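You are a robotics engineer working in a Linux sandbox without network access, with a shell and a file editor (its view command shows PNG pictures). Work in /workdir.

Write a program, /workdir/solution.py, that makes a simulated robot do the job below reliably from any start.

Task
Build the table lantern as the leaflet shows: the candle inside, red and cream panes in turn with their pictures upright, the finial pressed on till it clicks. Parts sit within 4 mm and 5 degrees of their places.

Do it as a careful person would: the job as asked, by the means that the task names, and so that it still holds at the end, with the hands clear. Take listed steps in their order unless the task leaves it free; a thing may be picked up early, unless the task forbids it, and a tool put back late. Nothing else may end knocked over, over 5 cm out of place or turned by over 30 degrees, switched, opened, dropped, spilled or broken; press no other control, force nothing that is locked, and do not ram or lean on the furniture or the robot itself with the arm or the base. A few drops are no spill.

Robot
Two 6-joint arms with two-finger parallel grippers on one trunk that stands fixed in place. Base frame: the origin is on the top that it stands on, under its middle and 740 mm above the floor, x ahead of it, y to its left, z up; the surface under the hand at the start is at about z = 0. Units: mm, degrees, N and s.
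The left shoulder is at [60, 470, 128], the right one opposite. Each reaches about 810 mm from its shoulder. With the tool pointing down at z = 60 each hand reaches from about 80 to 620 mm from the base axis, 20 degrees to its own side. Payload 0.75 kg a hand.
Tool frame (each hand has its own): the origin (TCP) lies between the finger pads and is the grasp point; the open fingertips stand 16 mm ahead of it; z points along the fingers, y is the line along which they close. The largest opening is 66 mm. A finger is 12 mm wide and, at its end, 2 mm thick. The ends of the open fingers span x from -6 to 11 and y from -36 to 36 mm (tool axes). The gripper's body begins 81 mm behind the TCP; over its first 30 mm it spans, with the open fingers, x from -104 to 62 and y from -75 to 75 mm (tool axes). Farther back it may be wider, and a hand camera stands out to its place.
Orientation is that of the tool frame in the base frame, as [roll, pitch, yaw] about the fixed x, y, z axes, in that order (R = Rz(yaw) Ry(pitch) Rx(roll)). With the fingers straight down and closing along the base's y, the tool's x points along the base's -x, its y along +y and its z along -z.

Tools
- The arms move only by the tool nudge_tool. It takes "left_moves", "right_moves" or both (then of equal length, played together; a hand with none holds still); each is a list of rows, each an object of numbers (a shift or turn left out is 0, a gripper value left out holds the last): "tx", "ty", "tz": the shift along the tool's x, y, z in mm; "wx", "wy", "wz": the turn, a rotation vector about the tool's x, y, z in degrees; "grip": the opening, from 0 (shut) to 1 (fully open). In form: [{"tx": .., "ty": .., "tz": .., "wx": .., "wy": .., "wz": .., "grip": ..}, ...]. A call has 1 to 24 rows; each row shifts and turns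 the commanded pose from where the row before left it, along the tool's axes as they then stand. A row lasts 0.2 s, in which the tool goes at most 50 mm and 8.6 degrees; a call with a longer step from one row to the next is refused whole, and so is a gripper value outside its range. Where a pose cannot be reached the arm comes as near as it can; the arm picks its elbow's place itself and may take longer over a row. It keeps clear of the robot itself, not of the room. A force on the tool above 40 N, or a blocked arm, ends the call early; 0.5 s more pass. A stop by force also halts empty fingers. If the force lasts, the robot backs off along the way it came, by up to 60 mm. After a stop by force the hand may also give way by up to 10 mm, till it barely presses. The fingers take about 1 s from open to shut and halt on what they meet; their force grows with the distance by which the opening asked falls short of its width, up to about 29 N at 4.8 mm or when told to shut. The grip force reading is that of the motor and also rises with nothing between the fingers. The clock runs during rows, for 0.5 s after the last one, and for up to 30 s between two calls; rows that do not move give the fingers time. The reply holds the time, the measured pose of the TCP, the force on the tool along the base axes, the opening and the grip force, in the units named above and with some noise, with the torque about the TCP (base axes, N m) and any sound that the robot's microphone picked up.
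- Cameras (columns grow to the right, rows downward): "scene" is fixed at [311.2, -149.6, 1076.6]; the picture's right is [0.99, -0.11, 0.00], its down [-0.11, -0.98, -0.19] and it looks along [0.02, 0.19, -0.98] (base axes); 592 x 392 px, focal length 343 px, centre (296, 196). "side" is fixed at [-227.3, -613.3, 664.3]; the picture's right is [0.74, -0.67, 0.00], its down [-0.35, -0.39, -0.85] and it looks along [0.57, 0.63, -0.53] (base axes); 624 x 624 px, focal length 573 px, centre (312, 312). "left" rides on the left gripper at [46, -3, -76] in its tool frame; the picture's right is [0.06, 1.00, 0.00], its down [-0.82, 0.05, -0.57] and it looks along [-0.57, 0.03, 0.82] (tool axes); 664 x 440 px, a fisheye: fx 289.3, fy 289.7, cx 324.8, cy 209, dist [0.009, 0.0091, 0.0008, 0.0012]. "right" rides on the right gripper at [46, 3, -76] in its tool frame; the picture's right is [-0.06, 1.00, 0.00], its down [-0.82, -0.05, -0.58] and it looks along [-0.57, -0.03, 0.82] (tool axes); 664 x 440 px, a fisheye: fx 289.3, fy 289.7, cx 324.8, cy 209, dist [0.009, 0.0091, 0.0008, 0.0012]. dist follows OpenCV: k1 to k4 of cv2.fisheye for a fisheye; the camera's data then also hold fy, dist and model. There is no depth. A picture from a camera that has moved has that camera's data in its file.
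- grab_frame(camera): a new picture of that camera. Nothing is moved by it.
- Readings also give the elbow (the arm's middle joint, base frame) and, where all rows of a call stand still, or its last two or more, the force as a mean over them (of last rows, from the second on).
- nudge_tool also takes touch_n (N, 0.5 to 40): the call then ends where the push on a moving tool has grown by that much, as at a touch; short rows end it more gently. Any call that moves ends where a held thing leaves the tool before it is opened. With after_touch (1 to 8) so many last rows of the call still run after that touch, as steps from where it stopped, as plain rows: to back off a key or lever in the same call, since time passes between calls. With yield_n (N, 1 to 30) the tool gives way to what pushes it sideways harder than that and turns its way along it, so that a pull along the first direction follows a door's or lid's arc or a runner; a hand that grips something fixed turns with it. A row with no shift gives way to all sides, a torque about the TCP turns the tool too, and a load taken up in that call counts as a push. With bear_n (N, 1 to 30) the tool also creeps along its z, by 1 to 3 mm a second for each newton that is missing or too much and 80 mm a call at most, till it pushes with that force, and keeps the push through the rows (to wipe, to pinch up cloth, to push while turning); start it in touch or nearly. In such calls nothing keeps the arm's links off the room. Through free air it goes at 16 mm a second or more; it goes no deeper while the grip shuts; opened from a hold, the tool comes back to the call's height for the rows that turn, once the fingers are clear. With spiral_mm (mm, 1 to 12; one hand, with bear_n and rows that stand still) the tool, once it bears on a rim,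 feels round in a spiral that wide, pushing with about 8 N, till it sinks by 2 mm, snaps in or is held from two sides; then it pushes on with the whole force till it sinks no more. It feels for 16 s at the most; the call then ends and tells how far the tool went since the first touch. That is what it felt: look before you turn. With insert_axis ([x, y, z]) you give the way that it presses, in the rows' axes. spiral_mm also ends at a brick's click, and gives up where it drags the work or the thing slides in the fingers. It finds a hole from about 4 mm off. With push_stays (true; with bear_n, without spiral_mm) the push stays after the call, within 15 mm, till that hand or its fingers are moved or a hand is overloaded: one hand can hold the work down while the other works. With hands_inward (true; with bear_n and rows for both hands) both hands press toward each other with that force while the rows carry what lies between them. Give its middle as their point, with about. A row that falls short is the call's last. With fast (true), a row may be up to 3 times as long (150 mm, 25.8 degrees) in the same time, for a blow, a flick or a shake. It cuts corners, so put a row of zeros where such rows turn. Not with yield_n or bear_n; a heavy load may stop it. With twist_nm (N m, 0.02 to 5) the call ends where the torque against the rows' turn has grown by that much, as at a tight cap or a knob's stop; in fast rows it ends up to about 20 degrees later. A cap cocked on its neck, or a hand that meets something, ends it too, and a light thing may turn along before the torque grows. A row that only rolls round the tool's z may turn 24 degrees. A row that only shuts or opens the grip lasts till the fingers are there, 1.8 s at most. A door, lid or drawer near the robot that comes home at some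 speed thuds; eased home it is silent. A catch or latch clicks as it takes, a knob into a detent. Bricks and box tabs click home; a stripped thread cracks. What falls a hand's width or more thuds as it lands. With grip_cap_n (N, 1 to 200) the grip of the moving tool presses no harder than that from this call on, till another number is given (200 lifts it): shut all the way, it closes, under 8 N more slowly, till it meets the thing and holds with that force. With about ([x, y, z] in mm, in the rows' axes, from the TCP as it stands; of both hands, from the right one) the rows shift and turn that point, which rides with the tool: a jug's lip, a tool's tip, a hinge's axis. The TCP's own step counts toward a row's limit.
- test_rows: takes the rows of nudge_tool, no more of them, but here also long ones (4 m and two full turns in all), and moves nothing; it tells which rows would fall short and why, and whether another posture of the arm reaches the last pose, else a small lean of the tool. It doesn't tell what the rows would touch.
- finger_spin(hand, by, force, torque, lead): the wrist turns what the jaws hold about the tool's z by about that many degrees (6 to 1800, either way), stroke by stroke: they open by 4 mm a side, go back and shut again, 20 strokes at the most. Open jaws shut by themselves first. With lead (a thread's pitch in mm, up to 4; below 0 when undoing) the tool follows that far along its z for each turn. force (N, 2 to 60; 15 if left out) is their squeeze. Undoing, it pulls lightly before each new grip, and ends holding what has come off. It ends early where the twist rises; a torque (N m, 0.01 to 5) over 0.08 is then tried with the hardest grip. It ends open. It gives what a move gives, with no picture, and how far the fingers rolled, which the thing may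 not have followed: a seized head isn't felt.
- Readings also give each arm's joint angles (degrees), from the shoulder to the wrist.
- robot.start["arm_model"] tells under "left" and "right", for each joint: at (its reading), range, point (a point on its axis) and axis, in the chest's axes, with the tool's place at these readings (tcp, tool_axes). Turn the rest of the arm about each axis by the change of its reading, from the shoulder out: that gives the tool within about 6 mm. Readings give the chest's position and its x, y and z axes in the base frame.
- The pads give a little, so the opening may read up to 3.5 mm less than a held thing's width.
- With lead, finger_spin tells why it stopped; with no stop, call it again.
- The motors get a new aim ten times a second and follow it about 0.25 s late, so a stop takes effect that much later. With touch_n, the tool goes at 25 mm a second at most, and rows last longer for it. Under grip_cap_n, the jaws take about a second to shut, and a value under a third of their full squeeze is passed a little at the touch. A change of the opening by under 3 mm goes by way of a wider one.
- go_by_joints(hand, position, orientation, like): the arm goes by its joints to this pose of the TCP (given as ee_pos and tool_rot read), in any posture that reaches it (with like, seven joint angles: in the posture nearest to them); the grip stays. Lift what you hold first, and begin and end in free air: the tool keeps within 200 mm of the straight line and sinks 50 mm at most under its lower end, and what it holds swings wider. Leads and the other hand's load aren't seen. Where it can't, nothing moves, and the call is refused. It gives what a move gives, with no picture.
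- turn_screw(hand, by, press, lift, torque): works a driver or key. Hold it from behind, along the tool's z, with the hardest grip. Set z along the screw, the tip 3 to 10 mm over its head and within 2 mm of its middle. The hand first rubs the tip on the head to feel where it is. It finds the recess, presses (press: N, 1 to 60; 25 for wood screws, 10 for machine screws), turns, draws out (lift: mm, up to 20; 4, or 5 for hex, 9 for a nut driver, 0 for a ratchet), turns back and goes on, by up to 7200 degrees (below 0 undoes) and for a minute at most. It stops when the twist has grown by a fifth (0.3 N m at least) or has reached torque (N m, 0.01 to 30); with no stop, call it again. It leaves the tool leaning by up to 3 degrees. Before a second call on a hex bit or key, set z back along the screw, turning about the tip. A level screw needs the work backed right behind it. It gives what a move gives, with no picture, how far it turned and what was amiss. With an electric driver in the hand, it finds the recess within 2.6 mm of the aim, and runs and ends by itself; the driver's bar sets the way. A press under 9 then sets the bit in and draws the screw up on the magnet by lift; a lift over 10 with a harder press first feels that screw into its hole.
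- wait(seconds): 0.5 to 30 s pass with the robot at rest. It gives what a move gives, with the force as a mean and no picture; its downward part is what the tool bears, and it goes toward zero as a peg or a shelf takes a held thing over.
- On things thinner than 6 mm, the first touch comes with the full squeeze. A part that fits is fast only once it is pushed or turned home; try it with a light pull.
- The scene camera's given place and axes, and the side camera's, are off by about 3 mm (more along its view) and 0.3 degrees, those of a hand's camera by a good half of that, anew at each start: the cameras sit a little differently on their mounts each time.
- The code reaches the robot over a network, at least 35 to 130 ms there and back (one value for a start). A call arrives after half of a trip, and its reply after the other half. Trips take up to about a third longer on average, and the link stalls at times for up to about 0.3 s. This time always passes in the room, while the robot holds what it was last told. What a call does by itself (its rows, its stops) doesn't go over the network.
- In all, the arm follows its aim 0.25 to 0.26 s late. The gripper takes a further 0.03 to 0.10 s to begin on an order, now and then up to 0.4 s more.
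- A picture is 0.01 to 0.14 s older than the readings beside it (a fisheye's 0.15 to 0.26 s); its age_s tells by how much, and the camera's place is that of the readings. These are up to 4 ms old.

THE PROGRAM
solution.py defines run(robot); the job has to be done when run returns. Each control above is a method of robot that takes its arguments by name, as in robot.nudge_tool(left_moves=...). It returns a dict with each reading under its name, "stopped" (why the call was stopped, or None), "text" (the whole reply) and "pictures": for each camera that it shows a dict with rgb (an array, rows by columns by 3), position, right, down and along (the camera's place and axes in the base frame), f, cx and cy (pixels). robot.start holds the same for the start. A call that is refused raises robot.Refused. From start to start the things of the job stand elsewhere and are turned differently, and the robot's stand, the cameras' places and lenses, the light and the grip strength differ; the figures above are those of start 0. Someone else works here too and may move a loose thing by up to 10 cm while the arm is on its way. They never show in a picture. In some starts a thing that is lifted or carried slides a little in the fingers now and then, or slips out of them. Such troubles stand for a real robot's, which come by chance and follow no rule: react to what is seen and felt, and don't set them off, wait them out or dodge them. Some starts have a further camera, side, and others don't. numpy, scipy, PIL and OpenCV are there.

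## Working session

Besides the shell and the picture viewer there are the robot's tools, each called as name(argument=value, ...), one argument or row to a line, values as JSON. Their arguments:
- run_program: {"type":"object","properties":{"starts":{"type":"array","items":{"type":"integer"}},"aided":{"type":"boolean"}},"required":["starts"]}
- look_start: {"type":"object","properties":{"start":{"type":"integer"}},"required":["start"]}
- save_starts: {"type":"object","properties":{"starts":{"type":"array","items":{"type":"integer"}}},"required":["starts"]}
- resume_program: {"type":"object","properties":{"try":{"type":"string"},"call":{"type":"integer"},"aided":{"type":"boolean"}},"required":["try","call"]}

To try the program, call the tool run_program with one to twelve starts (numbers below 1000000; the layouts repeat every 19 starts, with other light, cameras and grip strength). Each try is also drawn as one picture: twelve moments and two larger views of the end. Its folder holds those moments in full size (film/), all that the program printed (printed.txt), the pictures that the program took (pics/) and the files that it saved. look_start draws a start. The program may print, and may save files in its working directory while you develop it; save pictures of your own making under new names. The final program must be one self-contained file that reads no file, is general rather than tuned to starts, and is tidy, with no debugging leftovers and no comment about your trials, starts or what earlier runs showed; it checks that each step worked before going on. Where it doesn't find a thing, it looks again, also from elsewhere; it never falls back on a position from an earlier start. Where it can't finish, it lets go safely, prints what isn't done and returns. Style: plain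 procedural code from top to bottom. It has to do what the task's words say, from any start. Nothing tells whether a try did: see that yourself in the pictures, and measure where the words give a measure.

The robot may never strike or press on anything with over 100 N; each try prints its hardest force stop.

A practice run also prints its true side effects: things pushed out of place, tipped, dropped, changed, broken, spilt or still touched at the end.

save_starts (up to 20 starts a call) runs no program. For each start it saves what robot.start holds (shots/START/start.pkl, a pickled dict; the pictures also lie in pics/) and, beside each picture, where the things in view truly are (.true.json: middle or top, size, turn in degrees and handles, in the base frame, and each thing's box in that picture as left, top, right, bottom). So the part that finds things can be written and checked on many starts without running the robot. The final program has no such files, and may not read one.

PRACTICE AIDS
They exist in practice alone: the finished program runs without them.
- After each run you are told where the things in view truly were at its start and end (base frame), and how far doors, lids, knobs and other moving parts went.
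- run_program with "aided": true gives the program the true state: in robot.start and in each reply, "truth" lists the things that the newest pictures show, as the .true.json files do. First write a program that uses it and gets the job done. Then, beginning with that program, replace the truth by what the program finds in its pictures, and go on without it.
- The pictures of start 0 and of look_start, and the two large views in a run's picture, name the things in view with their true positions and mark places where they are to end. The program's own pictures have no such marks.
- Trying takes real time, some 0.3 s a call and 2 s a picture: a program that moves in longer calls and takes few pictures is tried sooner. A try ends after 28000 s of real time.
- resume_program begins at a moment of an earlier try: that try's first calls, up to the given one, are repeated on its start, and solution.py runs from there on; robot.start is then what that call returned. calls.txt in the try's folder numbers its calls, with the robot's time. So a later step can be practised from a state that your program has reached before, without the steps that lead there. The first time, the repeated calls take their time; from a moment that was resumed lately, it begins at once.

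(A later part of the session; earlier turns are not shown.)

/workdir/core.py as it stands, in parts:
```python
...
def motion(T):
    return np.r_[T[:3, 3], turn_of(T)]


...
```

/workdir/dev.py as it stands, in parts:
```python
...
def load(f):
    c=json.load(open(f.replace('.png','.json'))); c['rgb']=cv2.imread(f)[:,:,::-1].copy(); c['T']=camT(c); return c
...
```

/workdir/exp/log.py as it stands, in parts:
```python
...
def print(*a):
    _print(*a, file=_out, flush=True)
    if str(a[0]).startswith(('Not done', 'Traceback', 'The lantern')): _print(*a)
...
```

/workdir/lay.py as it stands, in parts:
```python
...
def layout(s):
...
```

```bash
cd /workdir && cat src/a_geom.py src/b_cam.py src/g_find.py
```

```text
"""Builds the table lantern: candle, red panes, cream panes, posts, roof, finial.

Poses are 4 x 4 matrices in mm; small motions are 6-vectors of a shift (mm) and a
rotation vector (degrees). A part's own frame has its origin in the middle of its foot.
"""
import cv2
import numpy as np
from scipy import ndimage
from scipy.spatial import ConvexHull
from scipy.spatial.transform import Rotation

inv = np.linalg.inv
norm = np.linalg.norm
DEG = np.pi / 180


class Trouble(Exception):
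    """A step went wrong."""


# ---------------------------------------------------------------- poses

def pose(shift=(0, 0, 0), turn=(0, 0, 0)):
    T = np.eye(4)
    T[:3, :3] = cv2.Rodrigues(np.array(turn, float) * DEG)[0]
    T[:3, 3] = shift
    return T


def flat(x, y, z=0.0, yaw=0.0):
    return pose((x, y, z), (0, 0, yaw))


def from_axes(axes, origin):
    u, _, v = np.linalg.svd(np.array(axes, float).T)
    T = pose(origin)
    T[:3, :3] = u @ v
    return T


def turn_of(R):
    return Rotation.from_matrix(R[:3, :3]).as_rotvec(degrees=True)


def motion(T):
    return np.r_[T[:3, 3], turn_of(T)]


def gap(A, B):
    """The shift and turn, in base axes, that take pose B to pose A."""
    return np.r_[A[:3, 3] - B[:3, 3], turn_of(A[:3, :3] @ B[:3, :3].T)]


def moved(T, d):
    """Pose T shifted and turned about its own origin by d, in base axes."""
    out = pose(T[:3, 3] + d[:3], d[3:])
    out[:3, :3] = out[:3, :3] @ T[:3, :3]
    return out


def raised(T, dz):
    return pose((0, 0, dz)) @ T


def turned(T, yaw):
    return T @ flat(0, 0, 0, yaw)


def apply(T, points):
    return np.asarray(points, float) @ T[:3, :3].T + T[:3, 3]


def yaw_of(T):
    return np.arctan2(T[1, 0], T[0, 0]) / DEG


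def bearing_of(vector):
    return np.arctan2(vector[1], vector[0]) / DEG


def lean_of(T):
    return np.arccos(np.clip(T[2, 2], -1, 1)) / DEG


def wrap(angle, period=360.0):
    return (angle + period / 2) % period - period / 2


def ring(radius, z, count=6, first=0.0):
    a = (first + np.arange(count) * 360.0 / count) * DEG
    return np.c_[radius * np.cos(a), radius * np.sin(a), np.full(count, float(z))]


def box(x0, x1, y0, y1, z0, z1):
    return np.array([(x, y, z) for x in (x0, x1) for y in (y0, y1) for z in (z0, z1)], float)


def solid(corners):
    """The planes (normal, offset) of a convex body."""
    return np.unique(ConvexHull(corners).equations.round(5), axis=0)


def hidden(eye, points, bodies):
    """Which points have one of the bodies, each (planes, pose), between them and the eye."""
    out = np.zeros(len(points), bool)
    for planes, T in bodies:
        planes = planes @ inv(T)
        start = planes[:, :3] @ eye + planes[:, 3]
        rate = (points - eye) @ planes[:, :3].T
        t = -start / np.where(np.abs(rate) < 1e-9, 1e-9, rate)
        enter = np.where(rate < 0, t, 0).max(1)
        leave = np.where(rate >= 0, t, 1).min(1)
        out |= (enter < leave) & (enter < 1)
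    return out


# ---------------------------------------------------------------- cameras

GAMMA = 2.2


def make_view(picture):
    """A picture with its lens and its camera's pose as given."""
    light = cv2.GaussianBlur((np.asarray(picture['rgb'], np.float32) / 255) ** GAMMA, (0, 0), 0.6)
    view = dict(T=from_axes([picture['right'], picture['down'], picture['along']], picture['position']),
                f=np.array([picture['f'], picture.get('fy', picture['f'])], float),
                centre=np.array([picture['cx'], picture['cy']], float),
                fisheye=picture.get('model') == 'fisheye', dist=np.array(picture.get('dist', [0.0] * 4), float),
                light=light, rgb=255 * light ** (1 / GAMMA), blocks=[])
    return view


def bent(view, angle):
    k, a2 = view['dist'], angle * angle
    return 1 + a2 * (k[0] + a2 * (k[1] + a2 * (k[2] + a2 * k[3])))


def project(view, points):
    X = (points - view['T'][:3, 3]) @ view['T'][:3, :3]
    if view['fisheye']:
        r = np.hypot(X[..., 0], X[..., 1]) + 1e-9
        angle = np.arctan2(r, X[..., 2])
        scale = angle * bent(view, angle) / r
    else:
        scale = 1 / np.maximum(X[..., 2], 1e-3)
    return X[..., :2] * scale[..., None] * view['f'] + view['centre']


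def rays(view, pixels):
    xy = (np.asarray(pixels, float) - view['centre']) / view['f']
    r = norm(xy, axis=-1) + 1e-9
    angle = r if view['fisheye'] else np.arctan(r)
    if view['fisheye']:
        for _ in range(6):
            angle = r / bent(view, angle)
    d = np.concatenate([xy * (np.sin(angle) / r)[..., None], np.cos(angle)[..., None]], -1)
    return d @ view['T'][:3, :3].T


def on_level(view, pixels, z):
    d = rays(view, pixels)
    return view['T'][:3, 3] + d * ((z - view['T'][2, 3]) / np.minimum(d[..., 2], -1e-3))[..., None]


def in_picture(view, pixels, margin=4):
    rows, columns = view['rgb'].shape[:2]
    inside = ((pixels > margin) & (pixels < (columns - 1 - margin, rows - 1 - margin))).all(-1)
    if view['fisheye']:
        inside &= norm(pixels - view['centre'], axis=-1) < 0.49 * columns - margin
    return inside


def in_sight(view, points, bodies=()):
    return in_picture(view, project(view, points)) & ~hidden(view['T'][:3, 3], points, view['blocks'] + list(bodies))


def sample(image, pixels):
    shape = pixels.shape[:-1]
    grid = pixels.reshape(-1, 2).astype(np.float32)
    grid = np.concatenate([grid, np.zeros((-len(grid) % 1000 or 1000, 2), np.float32)]).reshape(-1, 1000, 2)
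    values = cv2.remap(image, grid, None, cv2.INTER_LINEAR, borderMode=cv2.BORDER_REPLICATE)
    return values.reshape((-1,) + image.shape[2:])[:int(np.prod(shape))].reshape(shape + image.shape[2:])


# ---------------------------------------------------------------- finding things by their colours
# A picture is laid out as a map of the table at a thing's height. The thing is where the map has
# its colour within its shape and not around it.

MAP_STEP, MAP_CORNER, MAP_SIZE = 2.5, np.array([-150.0, -560.0]), (320, 448)
MAP_POINTS = MAP_CORNER + MAP_STEP * np.stack(np.indices(MAP_SIZE), -1)
ROUND_THINGS = {'plinth': (20, 78, 86, 100), 'roof': (21, 84, 92, 106), 'candle': (57, 15, 24, 32), 'finial': (16, 10, 17, 24)}
USUAL_TABLE = (0.05, -0.17, 4.85)
TRAY, RACK_TRAY, RACK_TRAY_SHIFT, TRAY_FLOOR, TRAY_RIM = (142, 132), (143, 141), -15, 5.0, 13.0


def ramp(value, low, high):
    return np.clip((value - low) / (high - low), 0, 1)


def tints(view):
    """Each pixel's redness, blueness and brightness, as logarithms relative to the table's."""
    if 'tints' not in view:
        rgb = np.maximum(view['rgb'], 4)
        tint = np.log(np.stack([rgb[..., 0] / rgb[..., 1], rgb[..., 2] / rgb[..., 1], rgb.mean(2)], -1))
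        pixels = project(view, np.insert(MAP_POINTS[60:240:3, 40:-40:3].reshape(-1, 2), 2, 0, axis=1))
        table = sample(tint, pixels[in_picture(view, pixels)])
        table = table[(np.abs(table - USUAL_TABLE) < (0.12, 0.14, 0.55)).all(1)]
        view['tints'] = tint - np.float32(np.median(table, 0) if len(table) > 200 else USUAL_TABLE)
    return np.moveaxis(view['tints'], 2, 0)


def likeness(view, name):
    red, blue, bright = tints(view)
    if name == 'plinth':
        return ramp(red, 0.05, 0.15) * ramp(red, 0.85, 0.7) * ramp(bright, 0.25, 0.1)
    if name == 'roof':
        return ramp(red, 0.2, 0.75)
    if name == 'finial':
        return ramp(blue, -0.2, -0.55) * ramp(red + blue / 2, 0.25, 0.05)
    if name == 'tray':
        return ramp(red, -0.08, -0.2) * ramp(bright, -1.5, -1.1)
    if name == 'leaflet':
        return ramp(bright, -0.1, 0.5)
    return ramp(bright, -0.1, 0.5) * ramp(blue, 0.0, -0.08) * ramp(blue, -0.45, -0.3)


def match(views, name, z, shapes, bodies=()):
    """For each place on the map, how well the best of the shapes (inside, around) fits, and which."""
    points = np.insert(MAP_POINTS.reshape(-1, 2), 2, z, axis=1)
    total, weight = np.zeros((len(shapes),) + MAP_SIZE), np.zeros((len(shapes),) + MAP_SIZE)
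    for view in views:
        seen = in_sight(view, points, bodies).reshape(MAP_SIZE).astype(np.float32)
        like = seen * sample(likeness(view, name).astype(np.float32), project(view, points)).reshape(MAP_SIZE)
        for k, masks in enumerate(shapes):
            sums = [[cv2.filter2D(image, -1, mask / np.float32(mask.sum()), borderType=cv2.BORDER_CONSTANT)
                     for image in (like, seen)] for mask in masks]
            (inside, inside_seen), (around, around_seen) = sums
            trust = ramp(np.minimum(inside_seen, around_seen), 0.3, 0.8)
            total[k] += trust * (inside / np.maximum(inside_seen, 0.1) - around / np.maximum(around_seen, 0.1))
            weight[k] += trust
    score = total / np.maximum(weight, 1)
    return score.max(0), score.argmax(0)


def shape_grid(reach, yaw=0.0):
    steps = np.arange(-int(reach / MAP_STEP), int(reach / MAP_STEP) + 1) * MAP_STEP
    x, y = np.meshgrid(steps, steps, indexing='ij')
    c, s = np.cos(yaw * DEG), np.sin(yaw * DEG)
    return c * x + s * y, c * y - s * x


def round_places(views, name, bodies=(), count=5, about=None, level=0.0):
    """The likeliest places of a round thing, best first, each as (score, place)."""
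    z, inner, near, far = ROUND_THINGS[name]
    r = np.hypot(*shape_grid(far))
    score = match(views, name, level + z, [(r <= inner, (r >= near) & (r <= far))], bodies)[0]
    if about is not None:
        score[norm(MAP_POINTS - about, axis=2) > 30] = -1
    places = []
    for _ in range(count):
        best = np.unravel_index(score.argmax(), MAP_SIZE)
        places.append((score[best], MAP_POINTS[best]))
        score[norm(MAP_POINTS - MAP_POINTS[best], axis=2) < near] = -1
    return places


def best_turned(views, name, z, shape, reach, allowed):
    """The score and pose of a thing that stands about square to the robot."""
    yaws = np.arange(-21, 22, 3)
    score, which = match(views, name, z, [shape(*shape_grid(reach, yaw)) for yaw in yaws])
    best = np.unravel_index(np.where(allowed, score, -1).argmax(), MAP_SIZE)
    return score[best], flat(*MAP_POINTS[best], 0, yaws[which[best]])


def tray_shape(x, y):
    edge = np.maximum(np.abs(x) - TRAY[0], np.abs(y) - TRAY[1])
    return (edge < 0) & (edge > -12), (edge > 0) & (edge < 12)


def rack_shape(x, y):
    edge = np.maximum(np.abs(x - RACK_TRAY_SHIFT) - RACK_TRAY[0], np.abs(y) - RACK_TRAY[1])
    bars = np.any([(np.abs(x - at) < half) & (np.abs(y) < BAR_HALF_LENGTH) for at, half in BARS], 0)
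    return (edge < 0) & ~bars & ((edge > -12) | (np.abs(y) > 80)), ((edge > 0) & (edge < 12)) | bars


def leaflet_shape(x, y):
    return (np.abs(y) < 200) & (x > 0) & (x < 15), (np.abs(y) < 200) & (x < 0) & (x > -15)
```

```bash
cd /workdir && grep -nE "drag|go_on|grip|TRUE move|settle" runs/022_start1/log.txt | head -60; grep -B2 -A22 "ca:\|slipped" runs/022_start16/log.txt | grep -v "fit " | head -70
```

```text
53:  68.0 drag_plinth [250.  25.]
54:  70.5   grip right 66 66.0
57:  78.1   settle [ 0.6  -0.24 -0.45] [-0.37 -0.11  0.07]
59:  81.4   go_on [ 1.47 -0.29 -0.21  0.02 -0.3  -0.21] [-0.5, 0.7, 2.4]
60:  82.8   grip right 0 52.5
61:  89.7   go_on [-1.25 -3.42 -0.44 -0.81 -0.38 -0.53] [12.5, 4.0, 4.3]
62:  91.3   go_on [14.9  -9.36 -0.42 -0.61 -0.48 -0.54] [14.4, -1.5, 4.9]
63:  94.6   grip right 66 66.0
65:  99.3 TRUE move lantern plinth [329.0, -9.0, 13.0] -79.0 -> [263.0, 11.0, 13.0] -80.0 0
68:  99.3 drag_plinth [250.  25.]
69: 101.1   grip right 66 66.0
72: 107.3   settle [-0.11  0.61 -0.2 ] [-0.03 -0.18 -0.09]
74: 110.6   go_on [ 0.75 -0.67  0.72 -0.04 -0.21 -0.04] [1.1, 1.1, 3.1]
75: 112.0   grip right 0 53.3
76: 114.6   go_on [12.6  -7.29 -0.06 -0.47 -0.17 -1.39] [0.1, -12.1, 3.7]
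77: 116.3   go_on [15.46 -9.21 -0.08 -0.57 -0.37 -1.38] [5.2, -11.0, 7.1]
78: 119.0   grip right 66 66.0
82: 123.8 drag_plinth [250.  25.]
83: 125.5   grip right 66 66.0
86: 131.8   settle [-0.3   0.06 -0.13] [-0.01 -0.01 -0.14]
88: 135.1   go_on [ 0.75 -0.18  0.91  0.04 -0.11 -0.2 ] [0.8, 1.5, 3.6]
89: 137.2   grip right 0 52.5
90: 139.9   go_on [12.05 -7.07  0.04 -0.44 -0.55 -0.59] [-0.4, -13.0, 1.7]
91: 141.5   go_on [14.97 -9.02 -0.07 -0.58 -0.52 -0.69] [1.6, -17.9, 2.9]
92: 144.2   grip right 66 66.0
96: 149.0 drag_plinth [250.  25.]
97: 150.7   grip right 66 66.0
100: 156.9   settle [ 1.08  0.25 -0.08] [-0.32 -0.11  0.05]
102: 160.2   go_on [ 0.18 -0.12  1.54  0.23  0.3   0.08] [0.4, 1.4, 3.2]
103: 161.7   grip right 0 53.0
104: 164.3   go_on [12.66 -7.13  0.25 -0.35 -0.34 -1.09] [2.0, -6.6, 4.2]
105: 165.9   go_on [15.57 -9.01  0.24 -0.45 -0.53 -1.09] [2.1, -17.6, 1.4]
106: 168.2   grip right 66 66.0
110: 173.4 drag_plinth [250.  25.]
111: 175.1   grip right 66 66.0
114: 181.3   settle [ 1.06 -0.02  0.68] [-0.1   0.06 -0.04]
116: 184.6   go_on [ 0.1  -0.07 -0.39 -0.03  0.1  -0.  ] [1.3, 1.1, 3.3]
117: 186.1   grip right 0 53.3
118: 188.7   go_on [12.64 -6.99 -0.08 -0.63 -0.28 -1.28] [4.4, -3.1, 10.4]
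119: 190.3   go_on [15.67 -8.85 -0.16 -0.45 -0.53 -1.09] [5.8, -11.5, 8.7]
120: 192.6   grip right 66 66.0
124: 197.4 drag_plinth [250.  25.]
125: 199.1   grip right 66 66.0
128: 206.8   settle [ 0.67 -0.71  0.47] [-0.08 -0.08 -0.27]
130: 210.1   go_on [-0.29 -0.07 -0.01 -0.23 -0.08 -0.03] [1.3, 1.2, 3.3]
131: 211.7   grip right 0 53.3
132: 214.4   go_on [12.69 -6.86  0.07 -0.25 -0.13 -1.39] [0.8, -12.3, 3.5]
133: 216.0   go_on [15.55 -8.58  0.11 -0.67 -0.56 -1.28] [1.7, -19.7, 4.1]
134: 218.2   grip right 66 66.0
138: 223.4 drag_plinth [250.  25.]
139: 225.1   grip right 66 66.0
142: 231.4   settle [ 0.02  0.02 -0.83] [-0.17  0.41 -0.1 ]
144: 234.7   go_on [ 0.6  -0.3   0.45  0.33 -0.1   0.02] [0.4, 1.5, 2.9]
145: 236.1   grip right 0 52.8
146: 238.8   go_on [12.25 -7.1   0.16 -0.36  0.01 -0.79] [-0.3, -11.4, 2.9]
147: 240.4   go_on [15.11 -8.9  -0.09 -0.73 -0.49 -0.78] [4.3, -13.9, 5.2]
148: 243.0   grip right 66 66.0
152: 247.8 drag_plinth [250.  25.]
153: 249.6   grip right 66 66.0
156: 257.2   settle [0.1  0.72 1.08] [ 0.15 -0.24  0.02]
 167.9   grip left 0 0.0
 171.0   grip left 62 61.7
Trying again: the candle slipped out of the fingers.
 171.0 == mount candle
 171.0 locate candle
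Trying again: the left arm has no clear way.
 171.0 == mount candle
 171.0 locate candle
Trying again: the left arm has no clear way.
 171.0 == mount candle
 171.0 locate candle
Trying again: the left arm has no clear way.
 171.0 == mount candle
 171.0 locate candle
Trying again: the left arm has no clear way.
 171.0 == mount candle
 171.0 locate candle
Trying again: the left arm has no clear way.
 171.0 == mount candle
 171.0 locate candle
Trying again: the left arm has no clear way.
 171.0 == mount candle
 171.0 locate candle
Not done the left arm has no clear way
 171.0 == set_aside finial
```

```bash
cd /workdir && grep -E "survey|tray" runs/022_start1/log.txt | head; cat lay.py; python3 -c "
from lay import *
L=layout(1)
for k,v in L.items(): print(k,motion(v).round(1))
import json
for t in json.load(open('shots/1/pics/000_scene.true.json'))['things'] if isinstance(json.load(open('shots/1/pics/000_scene.true.json')),dict) else json.load(open('shots/1/pics/000_scene.true.json')): print(t['name'],t['centre'],t.get('size'),t['yaw'])
"; ls runs/022_start1 runs/022_start1/film
```

```text
    tray [ 336.04 -271.82    0.03]
    tray [ 335.16 -271.36    0.07]
  68.0 survey [   0.      0.04   -0.48   -2.89    2.22   -0.65    0.82   -0.81   -2.04    0.04    0.03    0.01    0.14   -0.06    0.89    0.06   -0.05   -0.      0.34    0.7    -0.87    0.96   -1.23   -1.57
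    tray [ 336.77 -271.07   -0.08]
    tray [ 336.17 -272.54   -0.08]
    tray [ 336.17 -272.54   -0.08]
    tray [ 336.17 -272.54   -0.08]
    tray [ 336.17 -272.54   -0.08]
    tray [ 336.17 -272.54   -0.08]
    tray [ 336.17 -272.54   -0.08]
from dv import *
def things(s):
    out={}
    for f in sorted(glob.glob(f'shots/{s}/pics/*.true.json')):
        for t in json.load(open(f))['things']:
            key=(t['name'],tuple(np.round(t['centre'][:2])))
            out[key]=t
    return list(out.values())
def layout(s):
    th=things(s);L={}
    for n,k in [('lantern plinth','plinth'),('lantern roof','roof'),('battery candle','candle'),('brass finial','finial')]:
        a=[t for t in th if t['name']==n]
        L[k]=flat(*a[0]['centre'][:2],a[0]['foot_top_z'][0],a[0]['yaw']) if a else None
    red=sorted([t for t in th if t['name']=='red pane'],key=lambda t:t['centre'][1])
    if len(red)==3:
        d=np.array(red[2]['centre'])-red[0]['centre']
        L['rack']=flat(*red[1]['centre'][:2],0,np.degrees(np.arctan2(-d[0],d[1])))
    return L
if __name__=='__main__':
    for s in range(19):
        L=layout(s);st=pickle.load(open(f'shots/{s}/start.pkl','rb'))
        sl=np.array(st['arm_model']['left']['point'][1]);sr=np.array(st['arm_model']['right']['point'][1])
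        f=lambda T:'(%4.0f %4.0f %2.0f %4.0f)'%(*T[:3,3],yaw_of(T)) if T is not None else 'None'
        print(s,*[k[:3]+f(L.get(k)) for k in('rack','plinth','roof','candle','finial')],'dL %.0f dR %.0f'%(norm(L['plinth'][:2,3]-sl[:2]),norm(L['plinth'][:2,3]-sr[:2])),sl,st['right_ee_pos'])
plinth [329.  -9.   0.   0.   0. -79.]
roof [ 320. -324.    5.    0.    0.  123.]
candle [ 139. -270.    0.    0.    0.   69.]
finial [456. -95.   0.   0.   0.   2.]
rack [346. 260.   0.   0.   0.   0.]
lantern plinth [329.0, -9.0, 13.0] [176.0, 152.0, 26.0] -79.0
battery candle [139.0, -270.0, 38.0] [38.0, 38.0, 75.0] 69.0
lantern post [241.0, 372.0, 69.0] [13.0, 13.0, 124.0] -90.0
red pane [346.0, 350.0, 62.0] [50.0, 5.0, 113.0] -90.0
lantern post [241.0, 327.0, 69.0] [13.0, 13.0, 124.0] -90.0
cream pane [436.0, 350.0, 62.0] [50.0, 5.0, 113.0] -90.0
lantern post [241.0, 282.0, 69.0] [13.0, 13.0, 124.0] -90.0
red pane [346.0, 260.0, 62.0] [50.0, 5.0, 113.0] -90.0
lantern post [241.0, 237.0, 69.0] [13.0, 13.0, 124.0] -90.0
cream pane [436.0, 260.0, 62.0] [50.0, 5.0, 113.0] -90.0
lantern post [241.0, 192.0, 69.0] [13.0, 13.0, 124.0] -90.0
red pane [346.0, 170.0, 62.0] [50.0, 5.0, 113.0] -90.0
lantern post [241.0, 147.0, 69.0] [13.0, 13.0, 124.0] -90.0
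cream pane [436.0, 170.0, 62.0] [50.0, 5.0, 113.0] -90.0
lantern roof [320.0, -324.0, 41.0] [192.0, 166.0, 71.0] 123.0
brass finial [456.0, -95.0, 20.0] [26.0, 26.0, 39.0] 2.0
runs/022_start1:
calls.txt
film
film.png
log.pkl
log.txt
pics
printed.txt
solution.py

runs/022_start1/film:
00_0s.png
01_25s.png
02_50s.png
03_74s.png
04_97s.png
05_121s.png
06_164s.png
07_204s.png
08_254s.png
09_317s.png
10_391s.png
11_466s.png
```

View /workdir/runs/022_start1/film/07_204s.png

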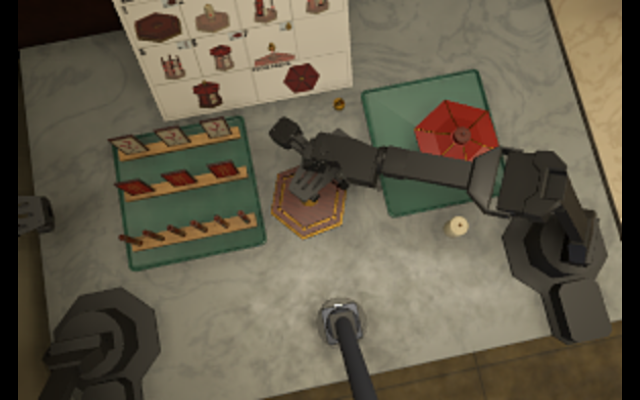

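```bash
cd /workdir && sed -n 1,400p runs/022_start1/calls.txt | awk '{print}' | cut -c1-220 | sed -n 68,112p; for r in runs/02[01]*; do echo $r; grep -A9 drag_plinth $r/log.txt | grep -E "drag|go_on" | sed -n '1p;3,4p'; done 2>/dev/null | head -70
```

```text
68 112.0 s nudge_tool
69 113.2 s nudge_tool
70 114.6 s nudge_tool
71 116.3 s nudge_tool
72 117.1 s nudge_tool
73 119.0 s nudge_tool
74 121.0 s nudge_tool
75 122.7 s nudge_tool
76 123.8 s wait
77 123.9 s grab_frame
78 125.5 s nudge_tool
79 127.3 s nudge_tool
80 128.4 s wait
81 128.6 s grab_frame
82 130.4 s nudge_tool
83 131.8 s nudge_tool
84 132.9 s wait
85 133.0 s grab_frame
86 135.1 s nudge_tool
87 137.2 s nudge_tool
88 138.5 s nudge_tool
89 139.9 s nudge_tool
90 141.5 s nudge_tool
91 142.3 s nudge_tool
92 144.2 s nudge_tool
93 146.2 s nudge_tool
94 147.8 s nudge_tool
95 149.0 s wait
96 149.1 s grab_frame
97 150.7 s nudge_tool
98 152.6 s nudge_tool
99 153.7 s wait
100 153.8 s grab_frame
101 155.5 s nudge_tool
102 156.9 s nudge_tool
103 158.0 s wait
104 158.1 s grab_frame
105 160.2 s nudge_tool
106 161.7 s nudge_tool
107 162.9 s nudge_tool
108 164.3 s nudge_tool
109 165.9 s nudge_tool
110 166.8 s nudge_tool
111 168.2 s nudge_tool
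112 170.2 s nudge_tool
runs/020_start190
  65.8 drag_plinth [250.  20.]
  95.1   go_on [15.83  8.   -0.68  0.49 -0.74  1.96] [16.8, -11.4, 3.6]
runs/020_start191
  67.4 drag_plinth [235.  20.]
  88.9   go_on [ 7.43 -4.09 -0.67 -0.47 -0.48 -2.72] [13.6, 4.4, 1.1]
  90.9   go_on [ 1.18 -2.47 -0.84 -0.56  0.04 -1.02] [11.3, -0.6, 2.9]
runs/020_start192
 103.2 drag_plinth [280.  40.]
runs/020_start193
  73.6 drag_plinth [240.  10.]
  92.9   go_on [14.51  7.2  -0.93  0.2  -0.86  1.85] [14.1, -11.6, 1.5]
  94.9   go_on [ 7.92  5.1  -0.87  0.89 -0.12  2.38] [13.7, -7.9, -2.3]
runs/020_start194
  69.9 drag_plinth [280.  40.]
  90.5   go_on [12.72  9.75 -0.48  0.57 -0.83  2.75] [15.1, -6.4, 2.8]
  92.7   go_on [8.8  4.99 0.22 0.79 0.02 1.71] [15.2, -5.5, 0.2]
runs/020_start195
  65.8 drag_plinth [235.  20.]
  93.8   go_on [10.83  4.53 -0.47  0.3  -0.66  1.08] [12.6, -17.3, 2.4]
runs/020_start196
  63.4 drag_plinth [225.  15.]
  82.6   go_on [ 8.44 -3.46 -0.23 -0.6  -0.24  0.35] [-2.1, -16.4, 6.0]
  83.9   go_on [ 8.61 -4.43 -0.45 -0.39 -0.48 -0.55] [2.5, -14.4, 7.7]
runs/020_start197
  65.4 drag_plinth [210.  10.]
  84.9   go_on [ 24.63 -11.68  -0.91  -0.29  -0.95  -3.74] [15.7, 3.9, 4.6]
  87.5   go_on [-3.03 -0.43 -1.24 -0.4  -0.06  0.29] [13.5, 1.2, 2.8]
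runs/020_start198
  68.1 drag_plinth [225.  15.]
  96.0   go_on [ 9.19  3.21 -0.76  0.05 -0.55  1.09] [10.9, -15.0, -0.2]
runs/020_start199
  62.4 drag_plinth [225.  15.]
  84.0   go_on [ 0.86  1.48  0.28  0.16 -1.07 -1.83] [1.5, -12.8, 0.9]
  85.4   go_on [ 8.02 -3.44 -0.14 -0.03 -0.04 -1.03] [2.6, -17.1, 1.6]
runs/020_start200
 111.6 drag_plinth [225.  15.]
 138.2   go_on [ 3.97  2.22 -0.01  0.21 -0.72  1.39] [14.0, -12.0, 0.8]
runs/020_start201
  72.3 drag_plinth [190.  45.]
  91.6   go_on [-9.9   2.17 -0.11 -0.47  0.46  2.48] [-11.0, -21.9, 0.7]
  93.0   go_on [-10.46   3.64   0.     0.24   0.3    2.19] [-10.8, -12.2, 0.6]
runs/021_start106
  72.3 drag_plinth [190.  45.]
  90.1   go_on [-9.3   0.27 -0.37 -0.76  0.59  1.47] [-10.2, -20.5, 4.2]
  91.3   go_on [-9.92  2.83 -0.29 -0.27  0.37  2.39] [-10.3, -17.1, 5.9]
runs/021_start15
runs/021_start190
  65.8 drag_plinth [250.  20.]
  93.3   go_on [16.2   8.56  0.08  0.08 -0.68  2.07] [15.4, -12.9, 2.8]
runs/021_start193
  74.3 drag_plinth [240.  15.]
  93.8   go_on [13.97  6.56 -0.92  0.2  -0.77  1.76] [13.7, -10.7, 2.1]
  95.8   go_on [10.44  5.3  -0.85  1.   -0.16  1.68] [16.8, -11.9, 4.1]
runs/021_start197
  66.0 drag_plinth [225.  15.]
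  84.9   go_on [18.24 -8.16 -0.33 -0.52 -0.62 -1.52] [4.4, -13.2, -0.4]
  86.9   go_on [-0.31  1.02 -0.35 -0.33 -0.43  0.39] [7.2, -8.9, 0.7]
runs/021_start198
  69.0 drag_plinth [225.  15.]
  97.1   go_on [ 8.82  3.58 -0.27  0.13 -0.6   1.19] [11.5, -15.6, 2.7]
```

```bash
cd /workdir && for r in runs/0[01]* runs/02[01]*; do [ -f $r/log.txt ] && grep -H -A14 "left the tool" $r/log.txt | grep -E "left the tool|TRUE move|slipped|loose" | cut -c1-200; done | sed 's/runs\///; s/log.txt//' | head -80; ls runs | wc -l
```

```text
018_start0/: 917.6 !! stopped in row 2 (right hand): the held thing left the tool; the commanded pose is now the measured one | None [[0.6, -0.2, 0.0], [0.5, 0.3, 3.2]] [22.4, 0.0]
018_start0/:Trouble: the right arm was held up (stopped in row 2 (right hand): the held thing left the tool; the commanded pose is now the measured one).
018_start0/- 921.2 TRUE move brass finial [193.0, -185.0, 25.0] 65.0 -> [186.0, -179.0, 28.0] 90.0 33
019_start17/: 897.6 !! stopped in row 1 (right hand): the held thing left the tool; the commanded pose is now the measured one | None [[0.5, 0.8, 1.3], [2.2, 2.2, 2.5]] [22.3, 0.0]
019_start17/-Trouble: the roof slipped out of the fingers.
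019_start17/- 900.1 TRUE move lantern roof [323.0, -280.0, 41.0] -90.0 -> [325.0, -277.0, 41.0] -92.0 0
020_start198/: 877.5 !! stopped in row 1 (right hand): the held thing left the tool; the commanded pose is now the measured one | None [[-0.2, 0.6, 0.3], [0.6, -1.1, 3.1]] [22.2, 0.0]
020_start198/:Trouble: the right arm was held up (stopped in row 1 (right hand): the held thing left the tool; the commanded pose is now the measured one).
020_start198/- 886.7 TRUE move brass finial [111.0, -299.0, 20.0] -130.0 -> [23.0, -338.0, 12.0] 61.0 90
66
```

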